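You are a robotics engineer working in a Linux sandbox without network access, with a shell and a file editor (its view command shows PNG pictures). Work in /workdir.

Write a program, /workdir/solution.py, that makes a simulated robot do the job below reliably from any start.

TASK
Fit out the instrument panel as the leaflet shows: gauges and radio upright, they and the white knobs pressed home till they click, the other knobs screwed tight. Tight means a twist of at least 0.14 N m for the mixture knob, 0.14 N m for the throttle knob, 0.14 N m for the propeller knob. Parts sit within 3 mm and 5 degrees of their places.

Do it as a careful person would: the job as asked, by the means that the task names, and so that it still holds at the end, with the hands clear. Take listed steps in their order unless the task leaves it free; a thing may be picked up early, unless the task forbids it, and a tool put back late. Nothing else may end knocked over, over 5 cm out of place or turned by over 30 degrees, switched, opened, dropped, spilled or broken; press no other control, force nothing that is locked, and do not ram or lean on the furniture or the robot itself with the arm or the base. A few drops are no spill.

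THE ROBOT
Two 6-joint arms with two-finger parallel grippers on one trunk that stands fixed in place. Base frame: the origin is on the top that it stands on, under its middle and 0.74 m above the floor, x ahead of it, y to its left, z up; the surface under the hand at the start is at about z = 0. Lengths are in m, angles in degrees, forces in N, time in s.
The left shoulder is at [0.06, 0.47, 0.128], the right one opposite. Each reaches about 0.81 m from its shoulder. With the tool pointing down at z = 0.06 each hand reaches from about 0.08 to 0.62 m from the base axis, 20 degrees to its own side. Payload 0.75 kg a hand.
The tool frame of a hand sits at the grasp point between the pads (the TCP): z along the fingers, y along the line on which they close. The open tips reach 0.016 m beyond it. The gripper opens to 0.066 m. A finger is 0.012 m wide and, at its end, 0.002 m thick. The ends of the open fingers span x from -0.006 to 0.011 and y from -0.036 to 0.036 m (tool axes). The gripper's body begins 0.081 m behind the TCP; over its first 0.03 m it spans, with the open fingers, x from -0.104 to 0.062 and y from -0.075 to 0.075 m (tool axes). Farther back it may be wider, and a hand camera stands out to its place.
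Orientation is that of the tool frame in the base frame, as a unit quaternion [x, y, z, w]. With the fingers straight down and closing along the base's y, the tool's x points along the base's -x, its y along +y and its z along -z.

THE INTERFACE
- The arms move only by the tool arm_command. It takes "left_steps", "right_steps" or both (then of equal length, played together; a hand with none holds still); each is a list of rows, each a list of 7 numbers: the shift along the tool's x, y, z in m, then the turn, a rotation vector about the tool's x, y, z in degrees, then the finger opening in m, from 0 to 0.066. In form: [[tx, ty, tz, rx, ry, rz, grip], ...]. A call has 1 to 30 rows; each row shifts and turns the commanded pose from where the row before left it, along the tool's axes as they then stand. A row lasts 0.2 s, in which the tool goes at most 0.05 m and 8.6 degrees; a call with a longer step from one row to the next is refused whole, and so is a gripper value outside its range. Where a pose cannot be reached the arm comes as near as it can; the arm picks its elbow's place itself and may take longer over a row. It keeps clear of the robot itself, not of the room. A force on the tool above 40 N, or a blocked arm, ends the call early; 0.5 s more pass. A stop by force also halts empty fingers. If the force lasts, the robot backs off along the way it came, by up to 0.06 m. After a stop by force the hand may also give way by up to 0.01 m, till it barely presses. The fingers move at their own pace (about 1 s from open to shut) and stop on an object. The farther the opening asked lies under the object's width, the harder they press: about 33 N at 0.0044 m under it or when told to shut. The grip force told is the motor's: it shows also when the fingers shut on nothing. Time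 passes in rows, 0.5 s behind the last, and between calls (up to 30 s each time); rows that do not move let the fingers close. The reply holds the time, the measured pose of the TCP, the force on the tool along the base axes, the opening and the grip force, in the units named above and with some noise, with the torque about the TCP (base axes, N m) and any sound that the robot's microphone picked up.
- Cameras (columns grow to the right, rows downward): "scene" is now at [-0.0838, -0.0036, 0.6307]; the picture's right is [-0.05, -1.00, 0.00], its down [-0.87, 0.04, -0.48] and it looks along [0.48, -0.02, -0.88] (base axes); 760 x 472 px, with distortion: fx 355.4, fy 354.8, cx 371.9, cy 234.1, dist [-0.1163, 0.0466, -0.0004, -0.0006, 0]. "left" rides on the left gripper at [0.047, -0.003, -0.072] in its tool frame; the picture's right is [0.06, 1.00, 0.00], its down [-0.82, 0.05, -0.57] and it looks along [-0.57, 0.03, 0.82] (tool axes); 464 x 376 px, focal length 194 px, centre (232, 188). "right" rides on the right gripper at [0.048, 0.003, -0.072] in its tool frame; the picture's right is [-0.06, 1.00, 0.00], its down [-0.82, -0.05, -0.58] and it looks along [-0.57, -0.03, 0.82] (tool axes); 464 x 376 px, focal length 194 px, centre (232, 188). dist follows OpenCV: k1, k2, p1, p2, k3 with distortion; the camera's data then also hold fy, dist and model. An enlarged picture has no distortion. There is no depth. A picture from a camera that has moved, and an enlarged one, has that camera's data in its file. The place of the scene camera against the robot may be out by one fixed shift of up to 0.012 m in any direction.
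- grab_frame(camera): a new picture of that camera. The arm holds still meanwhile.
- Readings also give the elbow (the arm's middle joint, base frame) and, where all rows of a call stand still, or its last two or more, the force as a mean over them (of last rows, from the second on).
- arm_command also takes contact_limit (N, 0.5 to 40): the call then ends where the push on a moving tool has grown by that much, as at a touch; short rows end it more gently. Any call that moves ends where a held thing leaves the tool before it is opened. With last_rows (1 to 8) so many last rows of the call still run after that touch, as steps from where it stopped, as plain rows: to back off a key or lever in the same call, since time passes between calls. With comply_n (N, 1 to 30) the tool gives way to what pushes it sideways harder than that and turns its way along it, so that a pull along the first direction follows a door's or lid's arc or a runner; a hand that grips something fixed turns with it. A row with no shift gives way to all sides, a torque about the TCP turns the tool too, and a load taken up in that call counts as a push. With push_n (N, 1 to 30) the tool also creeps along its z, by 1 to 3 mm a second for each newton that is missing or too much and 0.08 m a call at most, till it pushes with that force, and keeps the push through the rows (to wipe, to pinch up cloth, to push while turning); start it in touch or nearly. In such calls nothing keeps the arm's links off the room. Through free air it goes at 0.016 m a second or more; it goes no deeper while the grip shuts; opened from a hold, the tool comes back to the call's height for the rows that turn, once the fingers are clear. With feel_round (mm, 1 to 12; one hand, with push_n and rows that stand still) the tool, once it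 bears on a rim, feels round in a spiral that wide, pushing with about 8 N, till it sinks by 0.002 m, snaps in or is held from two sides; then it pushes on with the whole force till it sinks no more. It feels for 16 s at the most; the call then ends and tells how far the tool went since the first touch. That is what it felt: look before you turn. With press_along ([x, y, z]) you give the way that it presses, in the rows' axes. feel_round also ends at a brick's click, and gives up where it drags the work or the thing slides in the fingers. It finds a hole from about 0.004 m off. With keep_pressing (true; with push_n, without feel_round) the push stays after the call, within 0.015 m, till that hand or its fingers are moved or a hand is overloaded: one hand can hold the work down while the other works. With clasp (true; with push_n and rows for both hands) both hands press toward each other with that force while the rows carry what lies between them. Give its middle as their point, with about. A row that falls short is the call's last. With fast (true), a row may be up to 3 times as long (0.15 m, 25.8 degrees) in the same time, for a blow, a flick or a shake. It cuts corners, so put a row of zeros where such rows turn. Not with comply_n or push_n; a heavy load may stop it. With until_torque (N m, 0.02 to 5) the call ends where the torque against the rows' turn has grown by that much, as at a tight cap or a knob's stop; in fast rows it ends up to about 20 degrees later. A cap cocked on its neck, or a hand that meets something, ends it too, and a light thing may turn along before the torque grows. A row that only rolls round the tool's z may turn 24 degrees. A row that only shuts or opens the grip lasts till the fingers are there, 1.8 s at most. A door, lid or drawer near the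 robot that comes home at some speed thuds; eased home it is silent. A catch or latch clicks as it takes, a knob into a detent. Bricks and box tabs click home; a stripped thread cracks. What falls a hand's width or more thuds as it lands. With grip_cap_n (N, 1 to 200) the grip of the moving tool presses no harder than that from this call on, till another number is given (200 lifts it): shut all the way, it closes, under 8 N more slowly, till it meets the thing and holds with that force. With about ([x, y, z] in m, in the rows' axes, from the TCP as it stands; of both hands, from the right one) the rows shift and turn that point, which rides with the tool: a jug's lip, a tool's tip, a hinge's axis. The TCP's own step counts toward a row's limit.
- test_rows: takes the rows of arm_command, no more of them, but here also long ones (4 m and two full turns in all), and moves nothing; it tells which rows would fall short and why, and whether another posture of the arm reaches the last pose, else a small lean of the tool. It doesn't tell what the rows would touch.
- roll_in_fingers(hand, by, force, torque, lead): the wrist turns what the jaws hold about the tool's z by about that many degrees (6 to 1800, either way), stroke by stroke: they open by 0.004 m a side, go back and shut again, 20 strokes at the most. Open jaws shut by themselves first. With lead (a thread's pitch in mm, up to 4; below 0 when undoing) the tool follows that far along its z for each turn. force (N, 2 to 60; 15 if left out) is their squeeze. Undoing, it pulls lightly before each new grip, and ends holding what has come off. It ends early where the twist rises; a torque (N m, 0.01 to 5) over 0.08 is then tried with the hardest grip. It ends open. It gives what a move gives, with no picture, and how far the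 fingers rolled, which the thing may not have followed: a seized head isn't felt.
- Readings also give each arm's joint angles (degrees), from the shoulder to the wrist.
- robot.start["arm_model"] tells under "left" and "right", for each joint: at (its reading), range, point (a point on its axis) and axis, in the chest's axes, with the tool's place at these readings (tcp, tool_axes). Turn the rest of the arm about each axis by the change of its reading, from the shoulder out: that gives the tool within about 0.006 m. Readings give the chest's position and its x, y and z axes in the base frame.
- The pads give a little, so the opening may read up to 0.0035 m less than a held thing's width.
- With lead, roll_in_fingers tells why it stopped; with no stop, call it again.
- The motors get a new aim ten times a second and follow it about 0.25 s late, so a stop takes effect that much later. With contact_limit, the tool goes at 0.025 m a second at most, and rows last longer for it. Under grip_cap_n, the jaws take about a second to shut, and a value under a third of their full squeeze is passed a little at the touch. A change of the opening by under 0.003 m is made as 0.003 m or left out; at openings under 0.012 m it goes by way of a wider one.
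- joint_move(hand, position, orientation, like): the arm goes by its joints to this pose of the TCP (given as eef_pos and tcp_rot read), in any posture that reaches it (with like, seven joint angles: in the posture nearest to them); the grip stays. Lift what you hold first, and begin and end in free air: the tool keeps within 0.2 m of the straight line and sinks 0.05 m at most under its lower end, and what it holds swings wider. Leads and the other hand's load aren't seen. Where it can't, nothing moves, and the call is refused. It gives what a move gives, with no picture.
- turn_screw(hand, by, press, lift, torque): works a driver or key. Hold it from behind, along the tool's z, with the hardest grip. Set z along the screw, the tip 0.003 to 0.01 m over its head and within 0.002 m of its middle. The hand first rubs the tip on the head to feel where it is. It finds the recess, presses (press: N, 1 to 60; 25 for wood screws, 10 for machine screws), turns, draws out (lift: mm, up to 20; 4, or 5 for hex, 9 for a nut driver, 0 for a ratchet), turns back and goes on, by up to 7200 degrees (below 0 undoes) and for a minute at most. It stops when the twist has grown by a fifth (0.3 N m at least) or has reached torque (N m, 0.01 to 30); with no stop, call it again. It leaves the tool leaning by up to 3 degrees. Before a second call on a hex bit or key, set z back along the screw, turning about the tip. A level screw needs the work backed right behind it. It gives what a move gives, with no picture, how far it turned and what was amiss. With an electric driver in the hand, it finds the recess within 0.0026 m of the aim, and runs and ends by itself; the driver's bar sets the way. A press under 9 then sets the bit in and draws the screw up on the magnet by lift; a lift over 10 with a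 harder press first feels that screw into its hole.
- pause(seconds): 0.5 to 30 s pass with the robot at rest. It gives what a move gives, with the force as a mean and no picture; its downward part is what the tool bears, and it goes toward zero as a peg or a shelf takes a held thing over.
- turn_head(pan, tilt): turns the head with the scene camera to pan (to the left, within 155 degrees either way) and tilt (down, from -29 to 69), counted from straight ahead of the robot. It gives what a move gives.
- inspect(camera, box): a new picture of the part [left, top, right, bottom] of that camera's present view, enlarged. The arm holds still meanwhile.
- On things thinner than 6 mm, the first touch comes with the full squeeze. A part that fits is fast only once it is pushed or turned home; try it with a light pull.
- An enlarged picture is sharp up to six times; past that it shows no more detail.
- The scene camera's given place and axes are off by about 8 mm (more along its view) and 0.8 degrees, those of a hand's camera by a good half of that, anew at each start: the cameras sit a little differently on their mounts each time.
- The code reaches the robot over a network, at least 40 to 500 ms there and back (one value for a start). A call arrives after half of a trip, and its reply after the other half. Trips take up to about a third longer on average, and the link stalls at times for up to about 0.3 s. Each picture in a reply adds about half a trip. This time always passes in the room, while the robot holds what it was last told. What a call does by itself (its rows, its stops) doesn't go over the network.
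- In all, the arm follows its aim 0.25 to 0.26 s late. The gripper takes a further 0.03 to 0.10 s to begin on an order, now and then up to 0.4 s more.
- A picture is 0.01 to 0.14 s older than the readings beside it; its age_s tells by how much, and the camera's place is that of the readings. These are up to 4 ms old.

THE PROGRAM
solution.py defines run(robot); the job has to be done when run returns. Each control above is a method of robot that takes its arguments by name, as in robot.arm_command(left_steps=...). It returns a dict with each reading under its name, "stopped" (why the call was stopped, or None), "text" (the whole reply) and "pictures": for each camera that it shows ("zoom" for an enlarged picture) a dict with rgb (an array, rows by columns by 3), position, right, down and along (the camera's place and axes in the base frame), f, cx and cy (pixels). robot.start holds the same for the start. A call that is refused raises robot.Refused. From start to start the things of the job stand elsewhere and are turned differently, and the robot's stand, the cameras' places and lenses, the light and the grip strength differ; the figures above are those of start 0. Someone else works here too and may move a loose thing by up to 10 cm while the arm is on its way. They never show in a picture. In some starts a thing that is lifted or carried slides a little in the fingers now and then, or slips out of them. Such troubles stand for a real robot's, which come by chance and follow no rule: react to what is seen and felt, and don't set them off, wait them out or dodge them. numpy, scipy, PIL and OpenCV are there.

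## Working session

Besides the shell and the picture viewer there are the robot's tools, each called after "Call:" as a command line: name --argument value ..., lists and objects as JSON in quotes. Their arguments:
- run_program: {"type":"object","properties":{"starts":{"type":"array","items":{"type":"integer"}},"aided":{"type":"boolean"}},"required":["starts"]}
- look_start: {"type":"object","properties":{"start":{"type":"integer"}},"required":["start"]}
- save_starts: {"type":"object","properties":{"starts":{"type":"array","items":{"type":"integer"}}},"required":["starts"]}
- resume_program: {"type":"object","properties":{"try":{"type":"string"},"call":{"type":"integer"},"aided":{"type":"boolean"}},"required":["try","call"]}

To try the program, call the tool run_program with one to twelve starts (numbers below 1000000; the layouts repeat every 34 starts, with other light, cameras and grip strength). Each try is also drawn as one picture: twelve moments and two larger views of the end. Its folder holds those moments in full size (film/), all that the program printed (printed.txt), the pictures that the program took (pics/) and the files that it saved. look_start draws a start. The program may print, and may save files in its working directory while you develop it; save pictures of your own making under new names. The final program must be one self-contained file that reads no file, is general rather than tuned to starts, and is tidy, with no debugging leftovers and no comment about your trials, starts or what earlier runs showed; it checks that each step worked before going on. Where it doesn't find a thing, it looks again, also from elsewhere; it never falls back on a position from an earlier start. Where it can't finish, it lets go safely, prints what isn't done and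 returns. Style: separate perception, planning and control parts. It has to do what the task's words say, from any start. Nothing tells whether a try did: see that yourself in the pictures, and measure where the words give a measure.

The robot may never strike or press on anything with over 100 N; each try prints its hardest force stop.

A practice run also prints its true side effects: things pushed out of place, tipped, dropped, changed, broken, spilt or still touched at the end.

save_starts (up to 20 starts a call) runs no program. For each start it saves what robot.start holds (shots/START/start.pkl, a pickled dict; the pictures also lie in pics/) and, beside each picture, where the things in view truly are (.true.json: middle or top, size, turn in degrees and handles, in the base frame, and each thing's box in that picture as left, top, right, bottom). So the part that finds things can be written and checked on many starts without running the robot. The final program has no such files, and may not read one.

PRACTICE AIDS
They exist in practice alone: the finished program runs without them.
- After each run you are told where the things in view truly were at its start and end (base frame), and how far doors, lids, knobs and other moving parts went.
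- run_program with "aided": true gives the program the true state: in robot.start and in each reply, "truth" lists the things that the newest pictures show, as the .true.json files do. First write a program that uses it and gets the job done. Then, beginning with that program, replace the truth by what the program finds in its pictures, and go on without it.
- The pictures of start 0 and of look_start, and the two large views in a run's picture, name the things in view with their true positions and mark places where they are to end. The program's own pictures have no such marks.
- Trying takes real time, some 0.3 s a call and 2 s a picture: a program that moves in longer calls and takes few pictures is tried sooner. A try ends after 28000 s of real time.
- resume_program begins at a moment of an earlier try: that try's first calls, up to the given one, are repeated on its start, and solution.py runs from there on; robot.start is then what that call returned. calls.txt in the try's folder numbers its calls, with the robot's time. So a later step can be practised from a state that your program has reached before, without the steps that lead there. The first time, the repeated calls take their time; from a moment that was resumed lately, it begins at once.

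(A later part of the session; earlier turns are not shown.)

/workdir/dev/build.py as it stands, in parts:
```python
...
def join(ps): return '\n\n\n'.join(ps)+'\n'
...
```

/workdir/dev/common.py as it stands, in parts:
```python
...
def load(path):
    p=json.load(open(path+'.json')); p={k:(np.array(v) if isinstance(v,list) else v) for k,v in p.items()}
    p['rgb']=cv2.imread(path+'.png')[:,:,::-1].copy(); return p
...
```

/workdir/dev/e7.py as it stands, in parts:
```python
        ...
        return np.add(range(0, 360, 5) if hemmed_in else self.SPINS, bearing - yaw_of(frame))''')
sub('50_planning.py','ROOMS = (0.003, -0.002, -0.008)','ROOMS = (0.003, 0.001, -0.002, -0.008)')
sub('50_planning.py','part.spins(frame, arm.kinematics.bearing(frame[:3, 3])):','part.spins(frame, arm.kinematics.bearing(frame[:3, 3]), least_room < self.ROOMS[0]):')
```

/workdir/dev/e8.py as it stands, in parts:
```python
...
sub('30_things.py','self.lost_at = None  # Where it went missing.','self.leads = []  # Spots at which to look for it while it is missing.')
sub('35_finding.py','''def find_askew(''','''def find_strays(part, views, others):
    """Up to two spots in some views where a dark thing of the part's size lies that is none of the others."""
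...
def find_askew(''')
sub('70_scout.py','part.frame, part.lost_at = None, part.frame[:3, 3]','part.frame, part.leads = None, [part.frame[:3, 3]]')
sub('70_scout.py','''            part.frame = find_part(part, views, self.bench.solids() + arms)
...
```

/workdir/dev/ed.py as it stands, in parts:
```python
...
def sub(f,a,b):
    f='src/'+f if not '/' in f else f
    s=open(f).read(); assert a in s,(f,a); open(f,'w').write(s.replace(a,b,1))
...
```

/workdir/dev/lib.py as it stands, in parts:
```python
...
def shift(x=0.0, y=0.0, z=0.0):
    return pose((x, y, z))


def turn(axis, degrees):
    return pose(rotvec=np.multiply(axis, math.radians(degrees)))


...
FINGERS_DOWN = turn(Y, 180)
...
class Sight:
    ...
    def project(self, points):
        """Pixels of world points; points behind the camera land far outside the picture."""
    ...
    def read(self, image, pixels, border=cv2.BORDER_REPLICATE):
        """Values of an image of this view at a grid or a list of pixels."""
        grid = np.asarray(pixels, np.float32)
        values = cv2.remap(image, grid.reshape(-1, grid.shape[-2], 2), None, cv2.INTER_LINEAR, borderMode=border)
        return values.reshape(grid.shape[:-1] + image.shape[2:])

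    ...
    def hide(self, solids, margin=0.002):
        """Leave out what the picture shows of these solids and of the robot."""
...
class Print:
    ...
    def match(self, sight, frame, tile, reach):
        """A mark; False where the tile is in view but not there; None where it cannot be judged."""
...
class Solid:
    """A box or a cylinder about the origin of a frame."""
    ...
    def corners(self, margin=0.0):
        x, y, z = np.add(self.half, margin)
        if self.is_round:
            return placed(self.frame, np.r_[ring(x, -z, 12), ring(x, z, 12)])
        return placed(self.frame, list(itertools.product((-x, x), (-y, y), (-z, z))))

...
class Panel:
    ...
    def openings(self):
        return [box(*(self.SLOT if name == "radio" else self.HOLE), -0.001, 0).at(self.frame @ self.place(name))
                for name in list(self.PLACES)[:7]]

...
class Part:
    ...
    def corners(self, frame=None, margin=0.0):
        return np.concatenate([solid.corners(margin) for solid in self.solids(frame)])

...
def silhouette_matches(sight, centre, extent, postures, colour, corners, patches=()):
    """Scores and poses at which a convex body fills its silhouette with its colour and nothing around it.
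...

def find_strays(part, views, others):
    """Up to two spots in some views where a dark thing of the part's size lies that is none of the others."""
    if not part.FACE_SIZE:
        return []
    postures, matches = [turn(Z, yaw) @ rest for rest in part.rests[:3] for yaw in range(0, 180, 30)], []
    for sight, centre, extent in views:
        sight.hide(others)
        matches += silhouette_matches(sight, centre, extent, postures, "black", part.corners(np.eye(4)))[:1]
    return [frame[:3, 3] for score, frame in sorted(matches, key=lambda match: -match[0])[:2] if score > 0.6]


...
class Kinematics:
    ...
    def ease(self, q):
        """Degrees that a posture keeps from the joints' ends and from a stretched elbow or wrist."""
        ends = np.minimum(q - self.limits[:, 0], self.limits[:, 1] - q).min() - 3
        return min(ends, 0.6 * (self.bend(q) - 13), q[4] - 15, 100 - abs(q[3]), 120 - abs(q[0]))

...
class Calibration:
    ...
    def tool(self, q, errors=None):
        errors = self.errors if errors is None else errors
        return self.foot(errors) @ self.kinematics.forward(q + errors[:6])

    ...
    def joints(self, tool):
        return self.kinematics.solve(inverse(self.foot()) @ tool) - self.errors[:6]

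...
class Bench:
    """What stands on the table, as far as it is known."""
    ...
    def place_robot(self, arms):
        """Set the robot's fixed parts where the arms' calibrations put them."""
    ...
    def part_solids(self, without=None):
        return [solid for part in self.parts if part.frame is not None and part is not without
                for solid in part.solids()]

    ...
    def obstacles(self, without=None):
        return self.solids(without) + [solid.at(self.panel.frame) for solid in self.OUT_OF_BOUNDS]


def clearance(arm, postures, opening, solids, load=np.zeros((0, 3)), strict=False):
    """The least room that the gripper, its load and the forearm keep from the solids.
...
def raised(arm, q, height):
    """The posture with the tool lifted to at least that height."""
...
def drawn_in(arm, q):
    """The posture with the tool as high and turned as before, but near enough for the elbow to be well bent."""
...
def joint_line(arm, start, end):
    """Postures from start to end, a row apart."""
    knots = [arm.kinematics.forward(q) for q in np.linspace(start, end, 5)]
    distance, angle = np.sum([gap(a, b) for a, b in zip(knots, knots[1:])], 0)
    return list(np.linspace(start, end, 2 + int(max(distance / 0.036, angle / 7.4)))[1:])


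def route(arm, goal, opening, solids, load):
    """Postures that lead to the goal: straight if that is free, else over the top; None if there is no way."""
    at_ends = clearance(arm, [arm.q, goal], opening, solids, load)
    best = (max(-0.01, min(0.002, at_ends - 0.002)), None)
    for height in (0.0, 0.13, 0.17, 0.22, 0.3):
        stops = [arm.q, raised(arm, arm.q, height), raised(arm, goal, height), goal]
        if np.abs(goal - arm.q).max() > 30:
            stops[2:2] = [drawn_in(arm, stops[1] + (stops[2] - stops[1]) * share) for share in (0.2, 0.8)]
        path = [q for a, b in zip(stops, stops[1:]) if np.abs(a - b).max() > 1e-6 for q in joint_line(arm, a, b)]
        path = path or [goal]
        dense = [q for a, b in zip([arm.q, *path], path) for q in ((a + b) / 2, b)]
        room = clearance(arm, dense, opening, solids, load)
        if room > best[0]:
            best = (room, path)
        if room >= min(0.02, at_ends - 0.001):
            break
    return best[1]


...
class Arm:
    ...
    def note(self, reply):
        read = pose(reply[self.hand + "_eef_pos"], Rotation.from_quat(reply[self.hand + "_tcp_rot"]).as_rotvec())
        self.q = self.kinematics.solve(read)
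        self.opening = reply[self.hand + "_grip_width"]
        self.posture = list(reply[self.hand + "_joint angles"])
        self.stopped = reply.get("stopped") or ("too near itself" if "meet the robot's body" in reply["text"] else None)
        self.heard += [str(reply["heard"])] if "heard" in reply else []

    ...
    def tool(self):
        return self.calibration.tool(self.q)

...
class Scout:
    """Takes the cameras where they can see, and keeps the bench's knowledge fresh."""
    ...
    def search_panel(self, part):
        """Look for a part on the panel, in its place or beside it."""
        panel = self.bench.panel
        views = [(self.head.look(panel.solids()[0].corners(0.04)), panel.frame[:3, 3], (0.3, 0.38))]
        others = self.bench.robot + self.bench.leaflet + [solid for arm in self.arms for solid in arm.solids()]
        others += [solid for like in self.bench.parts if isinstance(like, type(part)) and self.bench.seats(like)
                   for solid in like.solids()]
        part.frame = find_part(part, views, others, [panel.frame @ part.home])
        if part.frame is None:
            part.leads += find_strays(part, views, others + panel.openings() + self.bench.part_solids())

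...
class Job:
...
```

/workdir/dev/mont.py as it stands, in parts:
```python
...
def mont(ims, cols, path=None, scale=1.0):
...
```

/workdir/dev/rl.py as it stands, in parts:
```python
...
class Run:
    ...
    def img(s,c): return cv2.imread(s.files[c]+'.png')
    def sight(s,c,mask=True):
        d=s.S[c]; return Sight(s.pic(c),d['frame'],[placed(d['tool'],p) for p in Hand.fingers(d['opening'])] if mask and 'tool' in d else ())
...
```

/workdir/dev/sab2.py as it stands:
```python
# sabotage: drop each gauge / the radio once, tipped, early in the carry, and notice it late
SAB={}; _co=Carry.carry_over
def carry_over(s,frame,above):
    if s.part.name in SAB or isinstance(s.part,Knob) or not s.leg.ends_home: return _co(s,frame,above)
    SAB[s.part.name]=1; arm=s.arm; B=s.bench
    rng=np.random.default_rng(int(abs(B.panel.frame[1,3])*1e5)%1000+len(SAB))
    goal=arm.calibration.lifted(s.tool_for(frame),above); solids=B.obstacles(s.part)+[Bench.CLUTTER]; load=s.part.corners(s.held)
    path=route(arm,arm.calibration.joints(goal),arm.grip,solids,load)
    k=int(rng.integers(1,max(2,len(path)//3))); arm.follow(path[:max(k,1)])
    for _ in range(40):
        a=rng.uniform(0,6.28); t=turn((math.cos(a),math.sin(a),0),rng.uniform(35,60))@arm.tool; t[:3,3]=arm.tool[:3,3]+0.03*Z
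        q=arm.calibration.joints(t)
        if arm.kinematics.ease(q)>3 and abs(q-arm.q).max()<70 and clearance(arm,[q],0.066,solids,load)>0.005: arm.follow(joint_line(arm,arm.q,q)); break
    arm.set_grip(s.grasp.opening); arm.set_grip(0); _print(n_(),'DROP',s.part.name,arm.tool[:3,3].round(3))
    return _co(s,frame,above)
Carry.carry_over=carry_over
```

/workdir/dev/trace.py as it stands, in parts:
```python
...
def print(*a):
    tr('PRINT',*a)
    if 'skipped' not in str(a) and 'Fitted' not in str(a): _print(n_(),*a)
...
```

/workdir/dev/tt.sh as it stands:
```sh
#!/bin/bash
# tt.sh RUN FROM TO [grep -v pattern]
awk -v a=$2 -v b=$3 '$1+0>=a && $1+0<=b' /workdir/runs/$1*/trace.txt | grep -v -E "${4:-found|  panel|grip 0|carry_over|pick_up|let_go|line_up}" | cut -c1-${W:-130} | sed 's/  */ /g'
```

```bash
cd /workdir/dev; cat ../src/60_arm.py ../src/40_kinematics.py; cat t_c.py
```

```text
# ======================================================================================
# Control: one soft arm
# ======================================================================================

class Trouble(Exception):
    """A step did not go as planned."""


class Arm:
    """Moves one arm in world poses. Friction makes each joint trail its aim, so the aim leads by as much."""

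    STIFFNESS = np.radians([43, 265, 227, 10.4, 37, 10.4])
    # For fine moves: how far an aim must turn back before its joint does, and the least turn worth making.
    SLACK = np.array([0.25, 0, 0.6, 0, 0.35, 0.28])
    LEAST_TURN = np.array([0.025, np.inf, 0.12, np.inf, 0.07, 0.35])

    def __init__(self, robot, hand):
        self.robot, self.hand = robot, hand
        self.kinematics = Kinematics(robot.start, hand)
        self.calibration = Calibration(self.kinematics, hand)
        self.heard = []
        self.note(robot.start)
        # A picture's given place may lie steps of 5 mm ahead of the mount; the rest of its miss is the readings' bias.
        mounted, given = self.kinematics.forward(self.q) @ self.calibration.mount, robot.start["pictures"][hand]
        ahead = shift(z=0.005 * round(placed(inverse(mounted), given["position"])[2] / 0.005))
        self.given_mount = self.calibration.mount @ ahead
        self.picture_shift = pose((mounted @ ahead)[:3, 3] - given["position"])
        self.aim = self.q.copy()
        self.grip = Hand.OPEN
        self.way = np.ones(6)
        self.learnt_lead = np.zeros((2, 6))

    def note(self, reply):
        read = pose(reply[self.hand + "_eef_pos"], Rotation.from_quat(reply[self.hand + "_tcp_rot"]).as_rotvec())
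        self.q = self.kinematics.solve(read)
        self.opening = reply[self.hand + "_grip_width"]
        self.posture = list(reply[self.hand + "_joint angles"])
        self.stopped = reply.get("stopped") or ("too near itself" if "meet the robot's body" in reply["text"] else None)
        self.heard += [str(reply["heard"])] if "heard" in reply else []

    @property
    def tool(self):
        return self.calibration.tool(self.q)

    def solids(self):
        elbow, wrist, tool = self.kinematics.chain(self.q)
        return [rod(0.065, self.kinematics.shoulder, elbow), rod(0.05, elbow, wrist), rod(0.1, wrist, tool[:3, 3])]

    def look(self, at=None):
        """A picture from the hand's camera; with points to look at, enlarged to them."""
        if at is None:
            picture = self.robot.grab_frame(camera=self.hand)["pictures"][self.hand]
        else:
            whole = Sight(self.robot.start["pictures"][self.hand], self.tool @ self.calibration.camera_on_tool())
            picture = enlarged(self.robot, self.hand, whole, at)
        self.q = self.kinematics.solve(self.picture_shift @ camera_pose(picture) @ inverse(self.given_mount))
        tool = self.tool
        fingers = [placed(tool, piece) for piece in Hand.fingers(self.opening)]
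        return Sight(picture, tool @ self.calibration.camera_on_tool(), fingers)

    def lead(self, q, way):
        """Degrees by which the aim must lead each joint while it moves the given way."""
        reach = np.linalg.norm((self.kinematics.chain(q)[1] - self.kinematics.shoulder)[:2])
        rising = np.array([0.2, 0.85 - 2.2 * reach, 0.2, 0.15, 0.3, 0.2]) + self.learnt_lead[0]
        falling = np.array([-0.2, 0.15 - 5.6 * reach, -0.7, -0.15, -0.4, -0.25]) + self.learnt_lead[1]
        return np.where(way > 0, rising, falling)

    def reset_aim(self):
        """Make the robot's aim known again, in free air."""
        aim = self.q + (self.lead(self.q, np.ones(6)) + self.lead(self.q, -np.ones(6))) / 2
        tool = self.kinematics.forward(aim)
        try:
            self.note(self.robot.joint_move(hand=self.hand, position=tool[:3, 3].tolist(), like=self.posture,
                                            orientation=Rotation.from_matrix(tool[:3, :3]).as_quat().tolist()))
            self.aim = aim
        except self.robot.Refused:
            print(f"The {self.hand} arm keeps its old aim")

    def command(self, rows, **options):
        try:
            self.note(self.robot.arm_command(**{self.hand + "_steps": rows}, **options))
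        except self.robot.Refused as refusal:
            raise Trouble(f"a move of the {self.hand} arm was refused") from refusal

    def rows(self, start, end):
        """Rows that lead from one aim to the next, as few as the robot allows."""
        step = six(inverse(self.kinematics.forward(start)) @ self.kinematics.forward(end))
        if np.linalg.norm(step[:3]) < 0.048 and np.linalg.norm(step[3:]) < math.radians(8.4):
            return [[*step[:3].tolist(), *np.degrees(step[3:]).tolist(), self.grip]]
        return self.rows(start, (start + end) / 2) + self.rows((start + end) / 2, end)

    def send(self, aims):
        """Run through joint aims. False if the robot stopped early."""
        rows = [row for start, end in zip([self.aim, *aims], aims) for row in self.rows(start, end)]
        for first in range(0, len(rows), 30):
            self.command(rows[first:first + 30])
            if self.stopped:
                break
        self.aim = self.q.copy() if self.stopped else aims[-1]
        return not self.stopped

    def follow(self, path, retries=4):
        """Move through joint postures, a row each.

        With the elbow nearly straight, the joints' friction alone can read as a force that stops the arm.
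        """
        aims = []
        for before, q in zip([self.q, *path], path):
            self.way = np.where(np.abs(q - before) > 0.05, np.sign(q - before), self.way)
            aims.append(np.clip(q + self.lead(q, self.way), *(self.kinematics.limits + (2, -2)).T))
        moved = self.way * (path[-1] - self.q) > 1.0
        if not self.send(aims):
            if not retries or self.kinematics.bend(self.q) > 40:
                return False
            return self.follow(path[np.abs(path - self.q).max(1).argmin():], retries - 1)
        surprise = np.clip(self.aim - self.q - self.lead(self.q, self.way), -0.5, 0.5) * moved
        self.learnt_lead[(self.way < 0).astype(int), np.arange(6)] += 0.3 * surprise
        return True

    def glide(self, goal, step=0.02):
        """Move the tool along a straight line."""
        frames = [self.calibration.lifted(frame, 0) for frame in between(self.tool, goal, step)[:-1]] + [goal]
        return self.follow([self.calibration.joints(frame) for frame in frames])

    def nudge(self, goal, point=(0, 0, 0)):
        """Make a short move with the joints that stick least, so that a point of the tool gets to its place."""
        def miss(q):
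            tool = self.calibration.tool(q)
            return np.r_[(placed(goal, point) - placed(tool, point)) / (0.0003, 0.0003, 0.001),
                         np.degrees(six(goal @ inverse(tool))[3:]) / (2, 2, 0.3)]

        slopes = np.array([miss(self.q) - miss(self.q + 0.01 * axis) for axis in np.eye(6)]).T / 0.01
        change = np.full(6, 1e3)
        for _ in range(2):
            change = np.linalg.lstsq(slopes * (np.abs(change) > self.LEAST_TURN), miss(self.q), rcond=1e-9)[0]
        way = np.where(np.abs(change) > 1e-6, np.sign(change), self.way)
        start, self.way = self.aim + self.SLACK * (way - self.way) / 2, way
        aims = np.linspace(start, start + change, 2 + int(gap(self.tool, goal)[0] / 0.004))[1:]
        return self.send([*aims, aims[-1]])

    def settle(self, goal, tolerance=0.001, tries=4, point=(0, 0, 0)):
        """Nudge till the point is that near its place, or three times that in height; gives the distance left."""
        for count in range(tries + 1):
            miss = placed(goal, point) - placed(self.tool, point)
            spin = math.degrees(six(goal @ inverse(self.tool))[5])
            if count == tries or np.linalg.norm(miss * (1, 1, 0.35)) < tolerance and abs(spin) < 0.7:
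                return np.linalg.norm(miss)
            if not self.nudge(goal, point):
                raise Trouble(f"the {self.hand} hand has run into something")

    def set_grip(self, opening, **options):
        self.grip = float(min(opening, Hand.OPEN))
        self.command([[0.0] * 6 + [self.grip]] * 2, **options)

    def travel(self, goal, solids, load=np.zeros((0, 3))):
        """Move through free air to a pose; load is the corners of what is held, in the tool's frame."""
        path = route(self, self.calibration.joints(goal), max(self.opening, self.grip), solids, load)
        if path is None:
            raise Trouble(f"the {self.hand} arm has no free way")
        if not self.follow(path):
            raise Trouble(f"the {self.hand} arm was stopped on its way")
        if gap(self.tool, goal)[0] > 0.012:
            self.reset_aim()
            self.glide(goal)

    def rise(self, height):
        return self.glide(self.calibration.lifted(self.tool, height))

    def press(self, q, force):
        """Press straight down from a posture with so many newtons."""
        torques = self.kinematics.torques(q, -force * Z)
        self.way = np.where(np.abs(torques) > 0.5, np.sign(torques), self.way)
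        self.send([q + self.lead(q, self.way) * (np.abs(torques) > 0.5) + torques / self.STIFFNESS])

    def feel_round(self):
        """Let the robot seek the hole under what the hand holds."""
        self.command([[0.0] * 6 + [self.grip]] * 3, push_n=12, feel_round=4, press_along=(-self.tool[2, :3]).tolist())
        self.aim = self.q.copy()

    def relax(self):
        """Stop pushing against what the tool touches; a stop has done that already."""
        if not self.stopped:
            self.send([self.q + self.lead(self.q, self.way) / 2])

    def twist(self, angle, step=23.0, **options):
        """Roll the tool about its z until its last joint stands at that angle. False if it stopped early."""
        before, by = self.q, angle - self.kinematics.sense * self.aim[5]
        count = math.ceil(abs(by) / step) or 1
        self.command([[0.0] * 5 + [by / count, self.grip]] * count, **options)
        self.way[5] = math.copysign(1, self.kinematics.sense * by)
        if self.stopped:
            self.aim = np.r_[before[:5], self.q[5]]
            self.way[1:3] = 1
        else:
            self.aim = np.r_[self.aim[:5], self.kinematics.sense * angle]
        return not self.stopped

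    @property
    def twist_angle(self):
        return self.kinematics.sense * self.q[5]
# ======================================================================================
# Planning: kinematics, clearance, paths and grasps
# ======================================================================================

class Kinematics:
    """The nominal six-joint arm: joint angles (degrees) to the pose as read, and back."""

    JOINTS = [0, 1, 3, 4, 5, 6]

    def __init__(self, start, hand):
        model = start["arm_model"][hand]
        points = np.array(model["point"])
        upper = points[3] - points[1]
        self.sense = np.sign(model["axis"][0][2])
        self.shoulder = points[1] + start["chest position"]
        self.upper = np.linalg.norm(upper)
        self.fore = np.linalg.norm(points[5] - points[3])
        self.tool = np.linalg.norm(model["tcp"] - points[5])
        forward = np.cross(model["axis"][1], Z)
        self.crank = math.degrees(math.atan2(upper @ forward, upper[2])) - model["at"][1]
        self.limits = np.array(model["range"])[self.JOINTS]

    def chain(self, q):
        """Places of the elbow and the wrist, and the pose of the tool."""
        waist = turn(Z, self.sense * q[0])
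        elbow = self.shoulder + self.upper * (waist @ turn(Y, q[1] + self.crank))[:3, 2]
        forearm = waist @ turn(Y, q[1] + q[2])
        wrist = elbow + self.fore * forearm[:3, 2]
        tool = forearm @ turn(Z, self.sense * q[3]) @ turn(Y, q[4]) @ turn(Z, self.sense * q[5])
        tool[:3, 3] = wrist + self.tool * tool[:3, 2]
        return elbow, wrist, tool

    def forward(self, q):
        return self.chain(q)[2]

    def bearing(self, point):
        return math.degrees(math.atan2(*(point - self.shoulder)[1::-1]))

    def solve(self, tool):
        """Elbow-up joint angles for a pose; a pose too far away gives the stretched arm."""
        reach = tool[:3, 3] - self.tool * tool[:3, 2] - self.shoulder
        length, a, b = np.linalg.norm(reach), self.upper, self.fore
        waist = self.bearing(self.shoulder + reach)
        at_shoulder, at_elbow = np.degrees(np.arccos(np.clip(
            [(a * a + length ** 2 - b * b) / (2 * a * length), (a * a + b * b - length ** 2) / (2 * a * b)], -1, 1)))
        shoulder = angle_between(reach, Z) - at_shoulder - self.crank
        elbow = 180 - at_elbow + self.crank
        m = inverse(turn(Z, waist) @ turn(Y, shoulder + elbow)) @ tool
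        roll, pitch, twist = np.degrees([math.atan2(m[1, 2], m[0, 2]), math.acos(np.clip(m[2, 2], -1, 1)),
                                         math.atan2(m[2, 1], -m[2, 0])])
        return np.array([self.sense * waist, shoulder, elbow, self.sense * roll, pitch, self.sense * twist])

    def within_reach(self, tool):
        """The pose, leant about the TCP as far as is needed to keep the elbow bent."""
        outward = tool[:3, 3] - self.shoulder
        length, limit = np.linalg.norm(outward), 0.988 * (self.upper + self.fore)
        allowed = np.clip((length ** 2 + self.tool ** 2 - limit ** 2) / (2 * length * self.tool), -1, 1)
        excess = max(0.0, angle_between(tool[:3, 2], outward) - math.degrees(math.acos(allowed)))
        return swung(tool, turn(unit(np.cross(tool[:3, 2], outward)), excess)[:3, :3] @ tool[:3, 2])

    def off_shoulder(self, tool):
        """The pose, moved outward till the fingertips keep their distance from the shoulder, which is less low down."""
        tips = placed(tool, Hand.both_sides(Hand.FINGER[:4], Hand.OPEN)).reshape(-1, 3)
        least = np.interp(tips[:, 2].min(), (0.008, 0.024), (0.1, 0.132))
        lack = max(0.0, least - np.linalg.norm((tips - self.shoulder)[:, :2], axis=1).min())
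        return pose(lack * unit((tool[:3, 3] - self.shoulder) * (1, 1, 0))) @ tool

    def bend(self, q):
        return q[2] - self.crank

    def ease(self, q):
        """Degrees that a posture keeps from the joints' ends and from a stretched elbow or wrist."""
        ends = np.minimum(q - self.limits[:, 0], self.limits[:, 1] - q).min() - 3
        return min(ends, 0.6 * (self.bend(q) - 13), q[4] - 15, 100 - abs(q[3]), 120 - abs(q[0]))

    def torques(self, q, force):
        """Joint torques (N m) that make the tool exert a force."""
        here = self.forward(q)[:3, 3]
        moves = np.array([self.forward(q + 0.01 * axis)[:3, 3] - here for axis in np.eye(6)])
        return moves @ force / math.radians(0.01)
from rl import *
R=Run(sys.argv[1]); h=sys.argv[4]; nm=sys.argv[5]; 
for i in range(int(sys.argv[2]),int(sys.argv[3])+1):
    n,k,r=R.L[i]
    t=[(x['centre'],x['tilt']) for x in r.get('truth',[]) if x['name'].startswith(nm)]
    if len(t)>1 and h+'_eef_pos' in r: t=[min(t,key=lambda x:np.linalg.norm(np.subtract(x[0],r[h+'_eef_pos'])[:2]))]
    if n!='arm_command': print(i,n,t); continue
    print(i,len(k[h+'_steps']),(np.sum(k[h+'_steps'],0)[:6]*[1e3,1e3,1e3,1,1,1]).round(1),(np.array(r[h+'_eef_pos'])*1e3).round(1),r[h+'_wrist_force'],r[h+'_grip_width'],r[h+'_joint angles'],t,r.get('heard',''),(r.get('stopped') or '')[:50])
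```

```bash
cd /workdir/dev; cat > t_stuck.py <<'EOF'
from rl import *
import types
def job_at(run,call):
    R=Run(run); S=pickle.loads(pickle.load(open(R.dir+'/states.pkl','rb'))[call])
    st=S['start']
    for p in st['pictures'].values(): p['rgb']=np.zeros(p['shape'],np.uint8)
    rob=types.SimpleNamespace(start=st,Refused=Exception)
    lib.find_panel=lambda s:S['panel']
    job=Job(rob)
    for a,A,C in zip(job.arms,S['arms'],S['cal']): vars(a).update(A); vars(a.calibration).update(C)
    job.bench.place_robot(job.arms); job.bench.leaflet=[Solid(**s) for s in S['leaflet']]; job.scout.head.error=S['head']
    for p,(f,k) in zip(job.bench.parts,S['parts']): p.frame,p.fast=f,k
    return R,job
if __name__=='__main__':
    R,job=job_at('047_start160',350); arm=job.arms[0]; B=job.bench
    print(arm.q,arm.tool[:3,3],arm.tool[:3,2],arm.kinematics.ease(arm.q),arm.kinematics.limits)
    solids=B.obstacles()+[Bench.CLUTTER]
    goal=arm.calibration.joints(shift(0.27,0.5,0.3)@FINGERS_DOWN)
    print('ends',clearance(arm,[arm.q],0.066,solids),clearance(arm,[goal],0.066,solids),goal)
    for height in (0.0,0.13,0.17,0.22,0.3):
        stops=[arm.q,raised(arm,arm.q,height),raised(arm,goal,height),goal]
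        if np.abs(goal-arm.q).max()>30: stops[2:2]=[drawn_in(arm,stops[1]+(stops[2]-stops[1])*s) for s in (0.2,0.8)]
        path=[q for a,b in zip(stops,stops[1:]) if np.abs(a-b).max()>1e-6 for q in joint_line(arm,a,b)]
        print(height,stops[1].round(),[round(1000*clearance(arm,[q],0.066,solids)) for q in path])
        print('   bare',[round(1000*clearance(arm,[q],0.066,[])) for q in path])
EOF
python3 t_stuck.py
```

```text
[  19.1154  -18.8325  155.1055   64.9063   77.9096 -139.1665] [0.1281 0.2663 0.1245] [-0.4504 -0.7749 -0.4434] 19.894548052156495 [[-175.  175.]
 [-104.   70.]
 [   2.  178.]
 [-175.  175.]
 [-105.  126.]
 [-175.  175.]]
ends -0.044047639558774485 0.03 [ -6.7818 -26.3483 101.2853   0.7745 104.6351  -4.9322]
0.0 [  19.  -19.  155.   65.   78. -139.] [-13, 15, 24, 30, 30, 30, 30, 30, 30, 30, 30, 30, 30, 30, 30, 30, 30, 30, 30, 30]
   bare [-13, 30, 30, 30, 30, 30, 30, 30, 30, 30, 30, 30, 30, 30, 30, 30, 30, 30, 30, 30]
0.13 [  19.  -20.  155.   65.   79. -138.] [-44, 0, 15, 26, 30, 30, 30, 30, 30, 30, 30, 30, 30, 30, 30, 30, 30, 30, 30, 30, 30]
   bare [-44, 0, 30, 30, 30, 30, 30, 30, 30, 30, 30, 30, 30, 30, 30, 30, 30, 30, 30, 30, 30]
0.17 [  19.  -28.  150.   63.   84. -127.] [-18, 15, 24, 30, 30, 30, 30, 30, 30, 30, 30, 30, 30, 30, 30, 30, 30, 30, 30, 30, 30, 30]
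   bare [-18, 30, 30, 30, 30, 30, 30, 30, 30, 30, 30, 30, 30, 30, 30, 30, 30, 30, 30, 30, 30, 30]
0.22 [  19.  -34.  143.   62.   90. -115.] [11, 29, 30, 30, 30, 30, 30, 30, 30, 30, 30, 30, 30, 30, 30, 30, 30, 30, 30, 30, 30, 30, 30, 30]
   bare [17, 30, 30, 30, 30, 30, 30, 30, 30, 30, 30, 30, 30, 30, 30, 30, 30, 30, 30, 30, 30, 30, 30, 30]
0.3 [  19.  -37.  130.   64.   98. -100.] [12, 30, 30, 30, 30, 30, 30, 30, 30, 30, 30, 30, 30, 30, 30, 30, 30, 30, 30, 30, 30, 30, 30, 30, 30, 30, 30]
   bare [17, 30, 30, 30, 30, 30, 30, 30, 30, 30, 30, 30, 30, 30, 30, 30, 30, 30, 30, 30, 30, 30, 30, 30, 30, 30, 30]
```

```bash
cd /workdir/dev; W=150 ./tt.sh 047_start178 540 702 'zzzz' | grep -v "found \(horizon\|turn\|heading\|radio\|left\|right\|mixture\|prop\|throttle\|volume\|tuning\)" | grep -v travel | head -90
```

```text
 541 grip 0.066 -> 0.066
 542 grip 0 -> 0.0
 542 carry_over
 543 give_up
 546 grip 0.066 -> 0.066
 547 PRINT Trouble: the fingers do not hold the climb gauge
 547 look_round [ 0.281 -0.091 0. ]
 550 askew climb gauge None truth ([0.016, 0.282, 0.015], -43.0, 180)
 550 found climb gauge None truth ([0.016, 0.282, 0.015], -43.0)
 552 askew climb gauge None truth ([0.016, 0.282, 0.015], -43.0, 180)
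 552 found climb gauge None truth ([0.016, 0.282, 0.015], -43.0)
 555 askew climb gauge None truth ([0.016, 0.282, 0.015], -43.0, 180)
 555 found climb gauge None truth ([0.016, 0.282, 0.015], -43.0)
 558 askew climb gauge None truth ([0.016, 0.282, 0.015], -43.0, 180)
 558 found climb gauge None truth ([0.016, 0.282, 0.015], -43.0)
 560 askew climb gauge None truth ([0.016, 0.282, 0.015], -43.0, 180)
 560 found climb gauge None truth ([0.016, 0.282, 0.015], -43.0)
 560 tumbled climb gauge None
 560 survey
 569 found climb gauge None truth ([0.016, 0.282, 0.015], -43.0)
 569 strays climb gauge [array([0.527, 0.65 , 0.029]), array([0.223, 0.656, 0.029])]
 569 search_panel
 570 found climb gauge None truth ([0.016, 0.282, 0.015], -43.0)
 570 look_round [0.527 0.65 0. ]
 572 askew climb gauge None truth ([0.016, 0.282, 0.015], -43.0, 180)
 572 found climb gauge None truth ([0.016, 0.282, 0.015], -43.0)
 574 askew climb gauge None truth ([0.016, 0.282, 0.015], -43.0, 180)
 574 found climb gauge None truth ([0.016, 0.282, 0.015], -43.0)
 576 askew climb gauge None truth ([0.016, 0.282, 0.015], -43.0, 180)
 576 found climb gauge None truth ([0.016, 0.282, 0.015], -43.0)
 578 askew climb gauge None truth ([0.016, 0.282, 0.015], -43.0, 180)
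 578 found climb gauge None truth ([0.016, 0.282, 0.015], -43.0)
 580 askew climb gauge None truth ([0.016, 0.282, 0.015], -43.0, 180)
 580 found climb gauge None truth ([0.016, 0.282, 0.015], -43.0)
 580 tumbled climb gauge None
 580 look_round [0.223 0.656 0. ]
 582 askew climb gauge None truth ([0.016, 0.282, 0.015], -43.0, 180)
 582 found climb gauge None truth ([0.016, 0.282, 0.015], -43.0)
 585 askew climb gauge None truth ([0.016, 0.282, 0.015], -43.0, 180)
 585 found climb gauge None truth ([0.016, 0.282, 0.015], -43.0)
 587 askew climb gauge None truth ([0.016, 0.282, 0.015], -43.0, 180)
 587 found climb gauge None truth ([0.016, 0.282, 0.015], -43.0)
 589 askew climb gauge None truth ([0.016, 0.282, 0.015], -43.0, 180)
 589 found climb gauge None truth ([0.016, 0.282, 0.015], -43.0)
 589 tumbled climb gauge None
 589 sweep
 592 found climb gauge None truth ([0.016, 0.282, 0.015], -43.0)
 594 found climb gauge None truth ([0.016, 0.282, 0.015], -43.0)
 597 found climb gauge None truth ([0.016, 0.282, 0.015], -43.0)
 600 found climb gauge None truth ([0.016, 0.282, 0.015], -43.0)
 602 found climb gauge None truth ([0.016, 0.282, 0.015], -43.0)
 604 found climb gauge None truth ([0.016, 0.282, 0.015], -43.0)
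 606 found climb gauge None truth ([0.016, 0.282, 0.015], -43.0)
 608 found climb gauge None truth ([0.016, 0.282, 0.015], -43.0)
 610 found climb gauge None truth ([0.016, 0.282, 0.015], -43.0)
 612 found climb gauge None truth ([0.016, 0.282, 0.015], -43.0)
 614 found climb gauge None truth ([0.016, 0.282, 0.015], -43.0)
 616 found climb gauge None truth ([0.016, 0.282, 0.015], -43.0)
 618 found climb gauge None truth ([0.016, 0.282, 0.015], -43.0)
 621 found climb gauge None truth ([0.016, 0.282, 0.015], -43.0)
 623 found climb gauge None truth ([0.016, 0.282, 0.015], -43.0)
 625 found climb gauge None truth ([0.016, 0.282, 0.015], -43.0)
 627 found climb gauge None truth ([0.016, 0.282, 0.015], -43.0)
 629 found climb gauge None truth ([0.016, 0.282, 0.015], -43.0)
 631 found climb gauge None truth ([0.016, 0.282, 0.015], -43.0)
 631 PRINT Trouble: the climb gauge is nowhere to be seen
 631 survey
 640 found climb gauge None truth ([0.016, 0.282, 0.015], -43.0)
 640 strays climb gauge [array([0.527, 0.65 , 0.029]), array([0.223, 0.656, 0.029])]
 640 search_panel
 641 found climb gauge None truth ([0.016, 0.282, 0.015], -43.0)
 641 look_round [0.527 0.65 0. ]
 643 askew climb gauge None truth ([0.016, 0.282, 0.015], -43.0, 180)
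 643 found climb gauge None truth ([0.016, 0.282, 0.015], -43.0)
 645 askew climb gauge None truth ([0.016, 0.282, 0.015], -43.0, 180)
 645 found climb gauge None truth ([0.016, 0.282, 0.015], -43.0)
 647 askew climb gauge None truth ([0.016, 0.282, 0.015], -43.0, 180)
 647 found climb gauge None truth ([0.016, 0.282, 0.015], -43.0)
 649 askew climb gauge None truth ([0.016, 0.282, 0.015], -43.0, 180)
 649 found climb gauge None truth ([0.016, 0.282, 0.015], -43.0)
 651 askew climb gauge None truth ([0.016, 0.282, 0.015], -43.0, 180)
 651 found climb gauge None truth ([0.016, 0.282, 0.015], -43.0)
 651 tumbled climb gauge None
 651 look_round [0.223 0.656 0. ]
 653 askew climb gauge None truth ([0.016, 0.282, 0.015], -43.0, 180)
 653 found climb gauge None truth ([0.016, 0.282, 0.015], -43.0)
 656 askew climb gauge None truth ([0.016, 0.282, 0.015], -43.0, 180)
 656 found climb gauge None truth ([0.016, 0.282, 0.015], -43.0)
 658 askew climb gauge None truth ([0.016, 0.282, 0.015], -43.0, 180)
 658 found climb gauge None truth ([0.016, 0.282, 0.015], -43.0)
```

```bash
cd /workdir/dev; cat > t_str.py <<'EOF'
from rl import *
R=Run('047_start178')
calls=[c for c in R.files if 561<=c<=569]; print(calls)
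ims=[]
for c in calls:
    im=R.img(c); s=R.sight(c)
    for p,col in (((0.016,0.282,0.015),(0,255,0)),((0.527,0.65,0.029),(0,0,255)),((0.223,0.656,0.029),(0,0,255))):
        px=s.project(np.array([p]))[0]; cv2.circle(im,tuple(int(v) for v in px),30,col,2)
    ims.append(im)
mont(ims,3,'/workdir/tmp/m.png',0.6)
EOF
python3 t_str.py
```

```text
[563, 564, 565, 566, 567, 568, 569]Traceback (most recent call last):
  File "/workdir/dev/t_str.py", line 6, in <module>
    im=R.img(c); s=R.sight(c)
                   ~~~~~~~^^^
  File "/workdir/dev/rl.py", line 18, in sight
    d=s.S[c]; return Sight(s.pic(c),d['frame'],[placed(d['tool'],p) for p in Hand.fingers(d['opening'])] if mask and 'tool' in d else ())
      ~~~^^^
KeyError: 563
```

View /workdir/tmp/m.png

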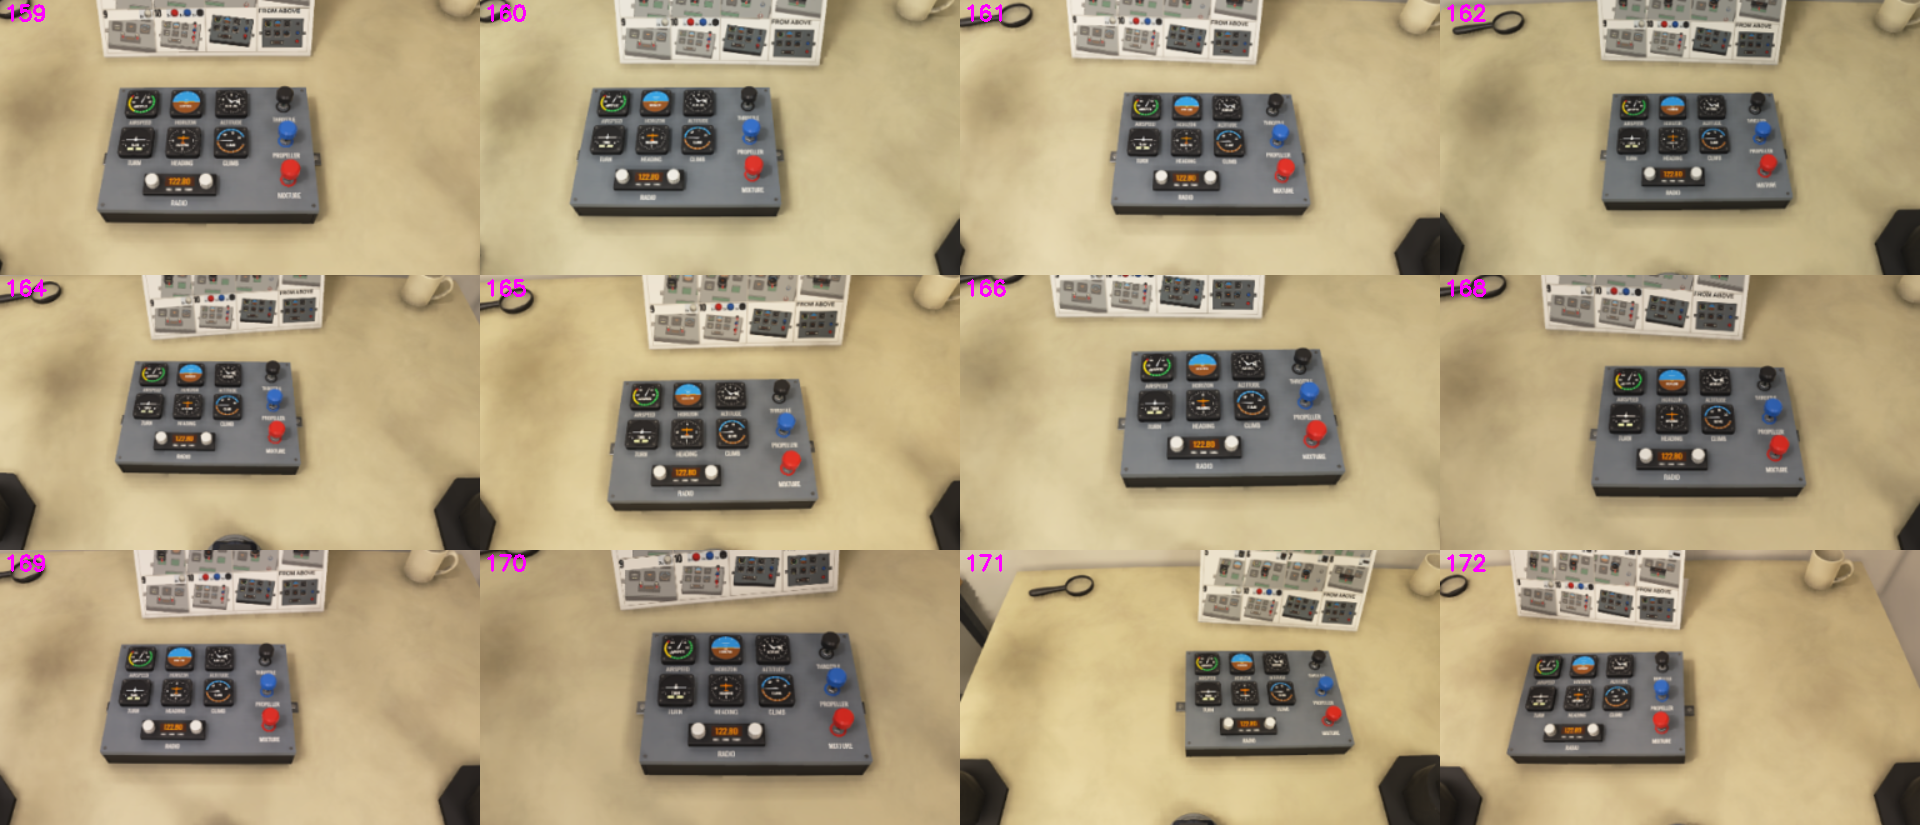

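```bash
cd /workdir/dev; sed -i 's/if 561<=c<=569\]/if 564<=c<=569]/' t_str.py; python3 t_str.py
```

```text
[564, 565, 566, 567, 568, 569]
```

View /workdir/tmp/m.png

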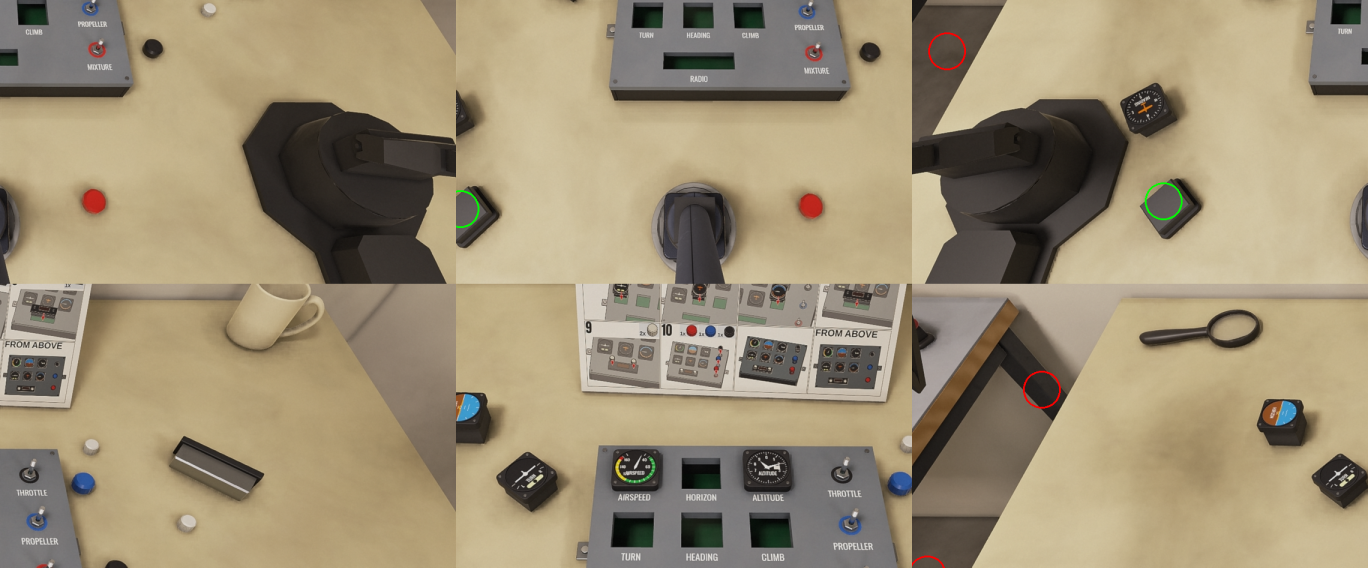

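```bash
cd /workdir/dev; cat > t_str.py <<'EOF'
from t_stuck import *
import re,time
def cases(run):
    R=Run(run); T=open(R.dir+'/trace.txt').read().split('\n'); states=sorted(pickle.load(open(R.dir+'/states.pkl','rb')))
    for i,l in enumerate(T):
        if l.split()[1:]==['survey']:
            c0=int(l.split()[0]); calls=[c for c in sorted(R.S) if c>c0 and 'hand' not in R.S[c]][:6]
            if not any(s<=c0 for s in states): continue
            _,job=job_at(run,max(s for s in states if s<=c0)); fits=R.S[calls[-1]].get('fits',[])
            for a in job.arms: a.note(dict(R.L[calls[-1]][2],text=''))
            missing=[]
            for name,f,_ in fits:
                p=next(p for p in job.bench.parts if p.name==name); p.frame=f
                if f is None and p.FACE_SIZE: missing.append(p)
            for p in missing:
                t=[t['centre'] for c in range(c0-30,calls[-1]+1) for t in R.L[c][2].get('truth',[]) or [] if t['name'].split()[0]==p.name.split()[0] and t['name']!='radio knob'][-1:]
                yield run,calls,job,p,[(R.sight(c),ce,ex) for c,(ce,ex) in zip(calls,Scout.PATCHES)],t
def strays(part,views,others,colour):
    postures,matches=[turn(Z,yaw)@rest for rest in part.rests[:3] for yaw in range(0,180,30)],[]
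    for sight,centre,extent in views:
        sight.hide(others); matches+=silhouette_matches(sight,centre,extent,postures,colour,part.corners(np.eye(4)))[:3]
    return sorted(matches,key=lambda m:-m[0])
for run in sys.argv[1:]:
    seen=set()
    for run,calls,job,p,views,t in cases(run):
        if str(t) in seen: continue
        seen.add(str(t))
        others=job.bench.solids()+[s for a in job.arms for s in a.solids()]
        print(run,calls[0],p.name,t)
        for colour in ('black','any'):
            t0=time.time(); m=strays(p,views,others,colour)[:5]
            print('   ',colour,' '.join('%s%.2f(%.2f,%.2f)'%('*' if t and np.linalg.norm((f[:3,3]-t[0])[:2])<0.05 else '',s,*f[:2,3]) for s,f in m),'%.1fs'%(time.time()-t0))
EOF
python3 t_str.py 047_start209 047_start161 047_start178 047_start183 047_start160 047_start165
```

```text
Traceback (most recent call last):
  File "/workdir/dev/t_str.py", line 25, in <module>
    for run,calls,job,p,views,t in cases(run):
                                   ~~~~~^^^^^
  File "/workdir/dev/t_str.py", line 10, in cases
    for a in job.arms: a.note(dict(R.L[calls[-1]][2],text=''))
                       ~~~~~~^^^^^^^^^^^^^^^^^^^^^^^^^^^^^^^^^
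  File "/workdir/dev/lib.py", line 1494, in note
    read = pose(reply[self.hand + "_eef_pos"], Rotation.from_quat(reply[self.hand + "_tcp_rot"]).as_rotvec())
                ~~~~~^^^^^^^^^^^^^^^^^^^^^^^^
KeyError: 'left_eef_pos'
```

```bash
cd /workdir/dev; sed -i "s/for a in job.arms: a.note(dict(R.L\[calls\[-1\]\]\[2\],text=''))/for a in job.arms: a.note(dict(next(R.L[c][2] for c in range(calls[-1],0,-1) if a.hand+'_eef_pos' in R.L[c][2]),text=''))/" t_str.py; python3 t_str.py 047_start209 047_start161 047_start178 047_start183 047_start160 047_start165
```

```text
047_start209 306 climb gauge [[0.653, 0.403, 0.015]]
    black *0.77(0.66,0.39) *0.56(0.64,0.39) *0.53(0.64,0.37) 0.28(0.10,0.34) 0.27(0.14,0.38) 0.1s
    any *0.80(0.66,0.38) *0.60(0.65,0.39) *0.59(0.63,0.37) 0.44(0.10,0.37) 0.44(0.15,0.20) 0.1s
047_start161 283 altitude gauge [[0.397, 0.2, 0.02]]
    black *0.76(0.39,0.20) *0.76(0.39,0.20) *0.74(0.39,0.20) *0.73(0.39,0.20) *0.55(0.36,0.20) 0.2s
    any *0.86(0.39,0.20) *0.86(0.39,0.20) *0.85(0.39,0.20) *0.84(0.39,0.20) *0.67(0.41,0.19) 0.3s
047_start161 429 climb gauge [[0.2, 0.267, 0.025]]
    black *0.46(0.20,0.26) *0.45(0.20,0.26) 0.44(0.66,0.55) *0.44(0.19,0.24) *0.43(0.20,0.24) 0.1s
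    any *0.72(0.21,0.26) 0.70(0.30,0.67) 0.63(0.29,0.68) *0.60(0.20,0.28) *0.60(0.21,0.30) 0.2s
047_start178 74 airspeed gauge [[0.092, 0.009, 0.017]]
    black 0.67(0.53,0.65) 0.66(0.23,0.66) *0.65(0.08,0.00) 0.64(0.13,0.38) 0.61(0.12,0.38) 0.3s
    any *0.82(0.08,0.00) *0.81(0.09,-0.00) 0.67(0.23,0.66) 0.66(0.55,0.66) 0.64(0.54,0.65) 0.4s
047_start178 564 climb gauge [[0.016, 0.282, 0.015]]
    black 0.68(0.53,0.65) 0.65(0.22,0.66) 0.63(0.13,0.38) 0.61(0.12,0.38) 0.60(0.53,0.66) 0.4s
    any *0.82(0.01,0.26) *0.82(0.01,0.27) 0.66(0.22,0.66) *0.62(0.03,0.24) 0.59(0.55,0.66) 0.5s
047_start183 145 altitude gauge [[0.145, 0.308, 0.02]]
    black *0.86(0.15,0.30) *0.86(0.15,0.30) *0.74(0.15,0.28) 0.40(0.65,0.48) 0.37(0.65,0.60) 0.2s
    any *0.84(0.15,0.30) *0.83(0.14,0.30) *0.74(0.17,0.30) 0.42(0.66,0.63) 0.39(0.38,0.24) 0.2s
047_start160 143 altitude gauge [[0.447, 0.46, 0.025]]
    black *0.79(0.45,0.45) *0.78(0.45,0.47) *0.71(0.45,0.48) 0.2s
    any *0.77(0.45,0.45) *0.77(0.45,0.46) *0.60(0.44,0.48) 0.28(0.44,0.19) 0.28(0.06,0.16) 0.2s
047_start160 268 climb gauge [[0.087, 0.046, 0.015]]
    black *0.64(0.07,0.05) *0.54(0.09,0.05) 0.46(0.66,0.53) 0.44(0.66,0.65) *0.36(0.08,0.02) 0.1s
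    any *0.81(0.09,0.05) *0.80(0.09,0.05) *0.53(0.07,0.04) 0.49(0.66,0.62) 0.45(0.65,0.65) 0.1s
047_start165 74 airspeed gauge [[0.162, 0.255, 0.025]]
    black *0.68(0.16,0.27) *0.65(0.16,0.26) *0.58(0.15,0.29) 0.56(0.61,0.58) *0.53(0.17,0.25) 0.2s
    any *0.74(0.16,0.27) *0.72(0.15,0.26) *0.64(0.16,0.24) *0.59(0.16,0.24) 0.58(0.61,0.58) 0.3s
047_start165 209 altitude gauge [[0.231, 0.359, 0.025]]
    black *0.79(0.22,0.34) *0.79(0.24,0.36) *0.78(0.23,0.36) 0.45(0.60,0.57) 0.43(0.61,0.58) 0.2s
    any *0.78(0.23,0.34) *0.74(0.23,0.36) *0.58(0.22,0.37) 0.52(0.60,0.57) 0.48(0.60,0.58) 0.2s
047_start165 362 climb gauge [[0.395, 0.238, 0.015]]
    black *0.72(0.39,0.24) *0.70(0.39,0.24) *0.67(0.38,0.24) *0.65(0.38,0.23) *0.56(0.36,0.23) 0.3s
    any *0.79(0.39,0.23) *0.79(0.39,0.23) *0.79(0.39,0.24) *0.79(0.39,0.24) *0.64(0.37,0.23) 0.3s
```

```bash
cd /workdir/dev; cat > e9.py <<'EOF'
from ed import *
sub('35_finding.py','''def find_strays(part, views, others):
    """Up to two spots in some views where a dark thing of the part's size lies that is none of the others."""''','''def find_strays(part, views, others, colour="any"):
    """Up to two spots in some views where a thing of the part's size lies that is none of the others."""''')
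sub('35_finding.py','''        matches += silhouette_matches(sight, centre, extent, postures, "black", part.corners(np.eye(4)))[:1]
    return [frame[:3, 3] for score, frame in sorted(matches, key=lambda match: -match[0])[:2] if score > 0.6]
''','''        matches += silhouette_matches(sight, centre, extent, postures, colour, part.corners(np.eye(4)))
    spots = []
    for score, frame in sorted(matches, key=lambda match: -match[0]):
        if score > 0.6 and all(np.linalg.norm(frame[:3, 3] - spot) > 0.08 for spot in spots):
            spots.append(frame[:3, 3])
    return spots[:2]
''')
sub('70_scout.py','others + panel.openings() + self.bench.part_solids())','others + panel.openings() + self.bench.part_solids(), "black")')
sub('50_planning.py','''    at_ends = clearance(arm, [arm.q, goal], opening, solids, load)
''','''    # From a start that has no room, the first row is not held against a path.
    hemmed_in = clearance(arm, [arm.q], opening, solids, load) < -0.008
    at_ends = clearance(arm, [goal] if hemmed_in else [arm.q, goal], opening, solids, load)
''')
sub('50_planning.py','''        room = clearance(arm, dense, opening, solids, load)
''','''        room = clearance(arm, dense[2:] + [goal] if hemmed_in else dense, opening, solids, load)
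''')
EOF
python3 e9.py; python3 build.py dev only=airspeed,altitude,climb,radio sab2.py; awk 'length>120' lib.py; cat >> t_stuck.py <<'EOF'
    p=route(arm,goal,0.066,solids,np.zeros((0,3))); print([round(1000*clearance(arm,[q],0.066,solids)) for q in p])
EOF
python3 t_stuck.py | tail -1
```

```text
[11, 29, 30, 30, 30, 30, 30, 30, 30, 30, 30, 30, 30, 30, 30, 30, 30, 30, 30, 30, 30, 30, 30, 30]
```

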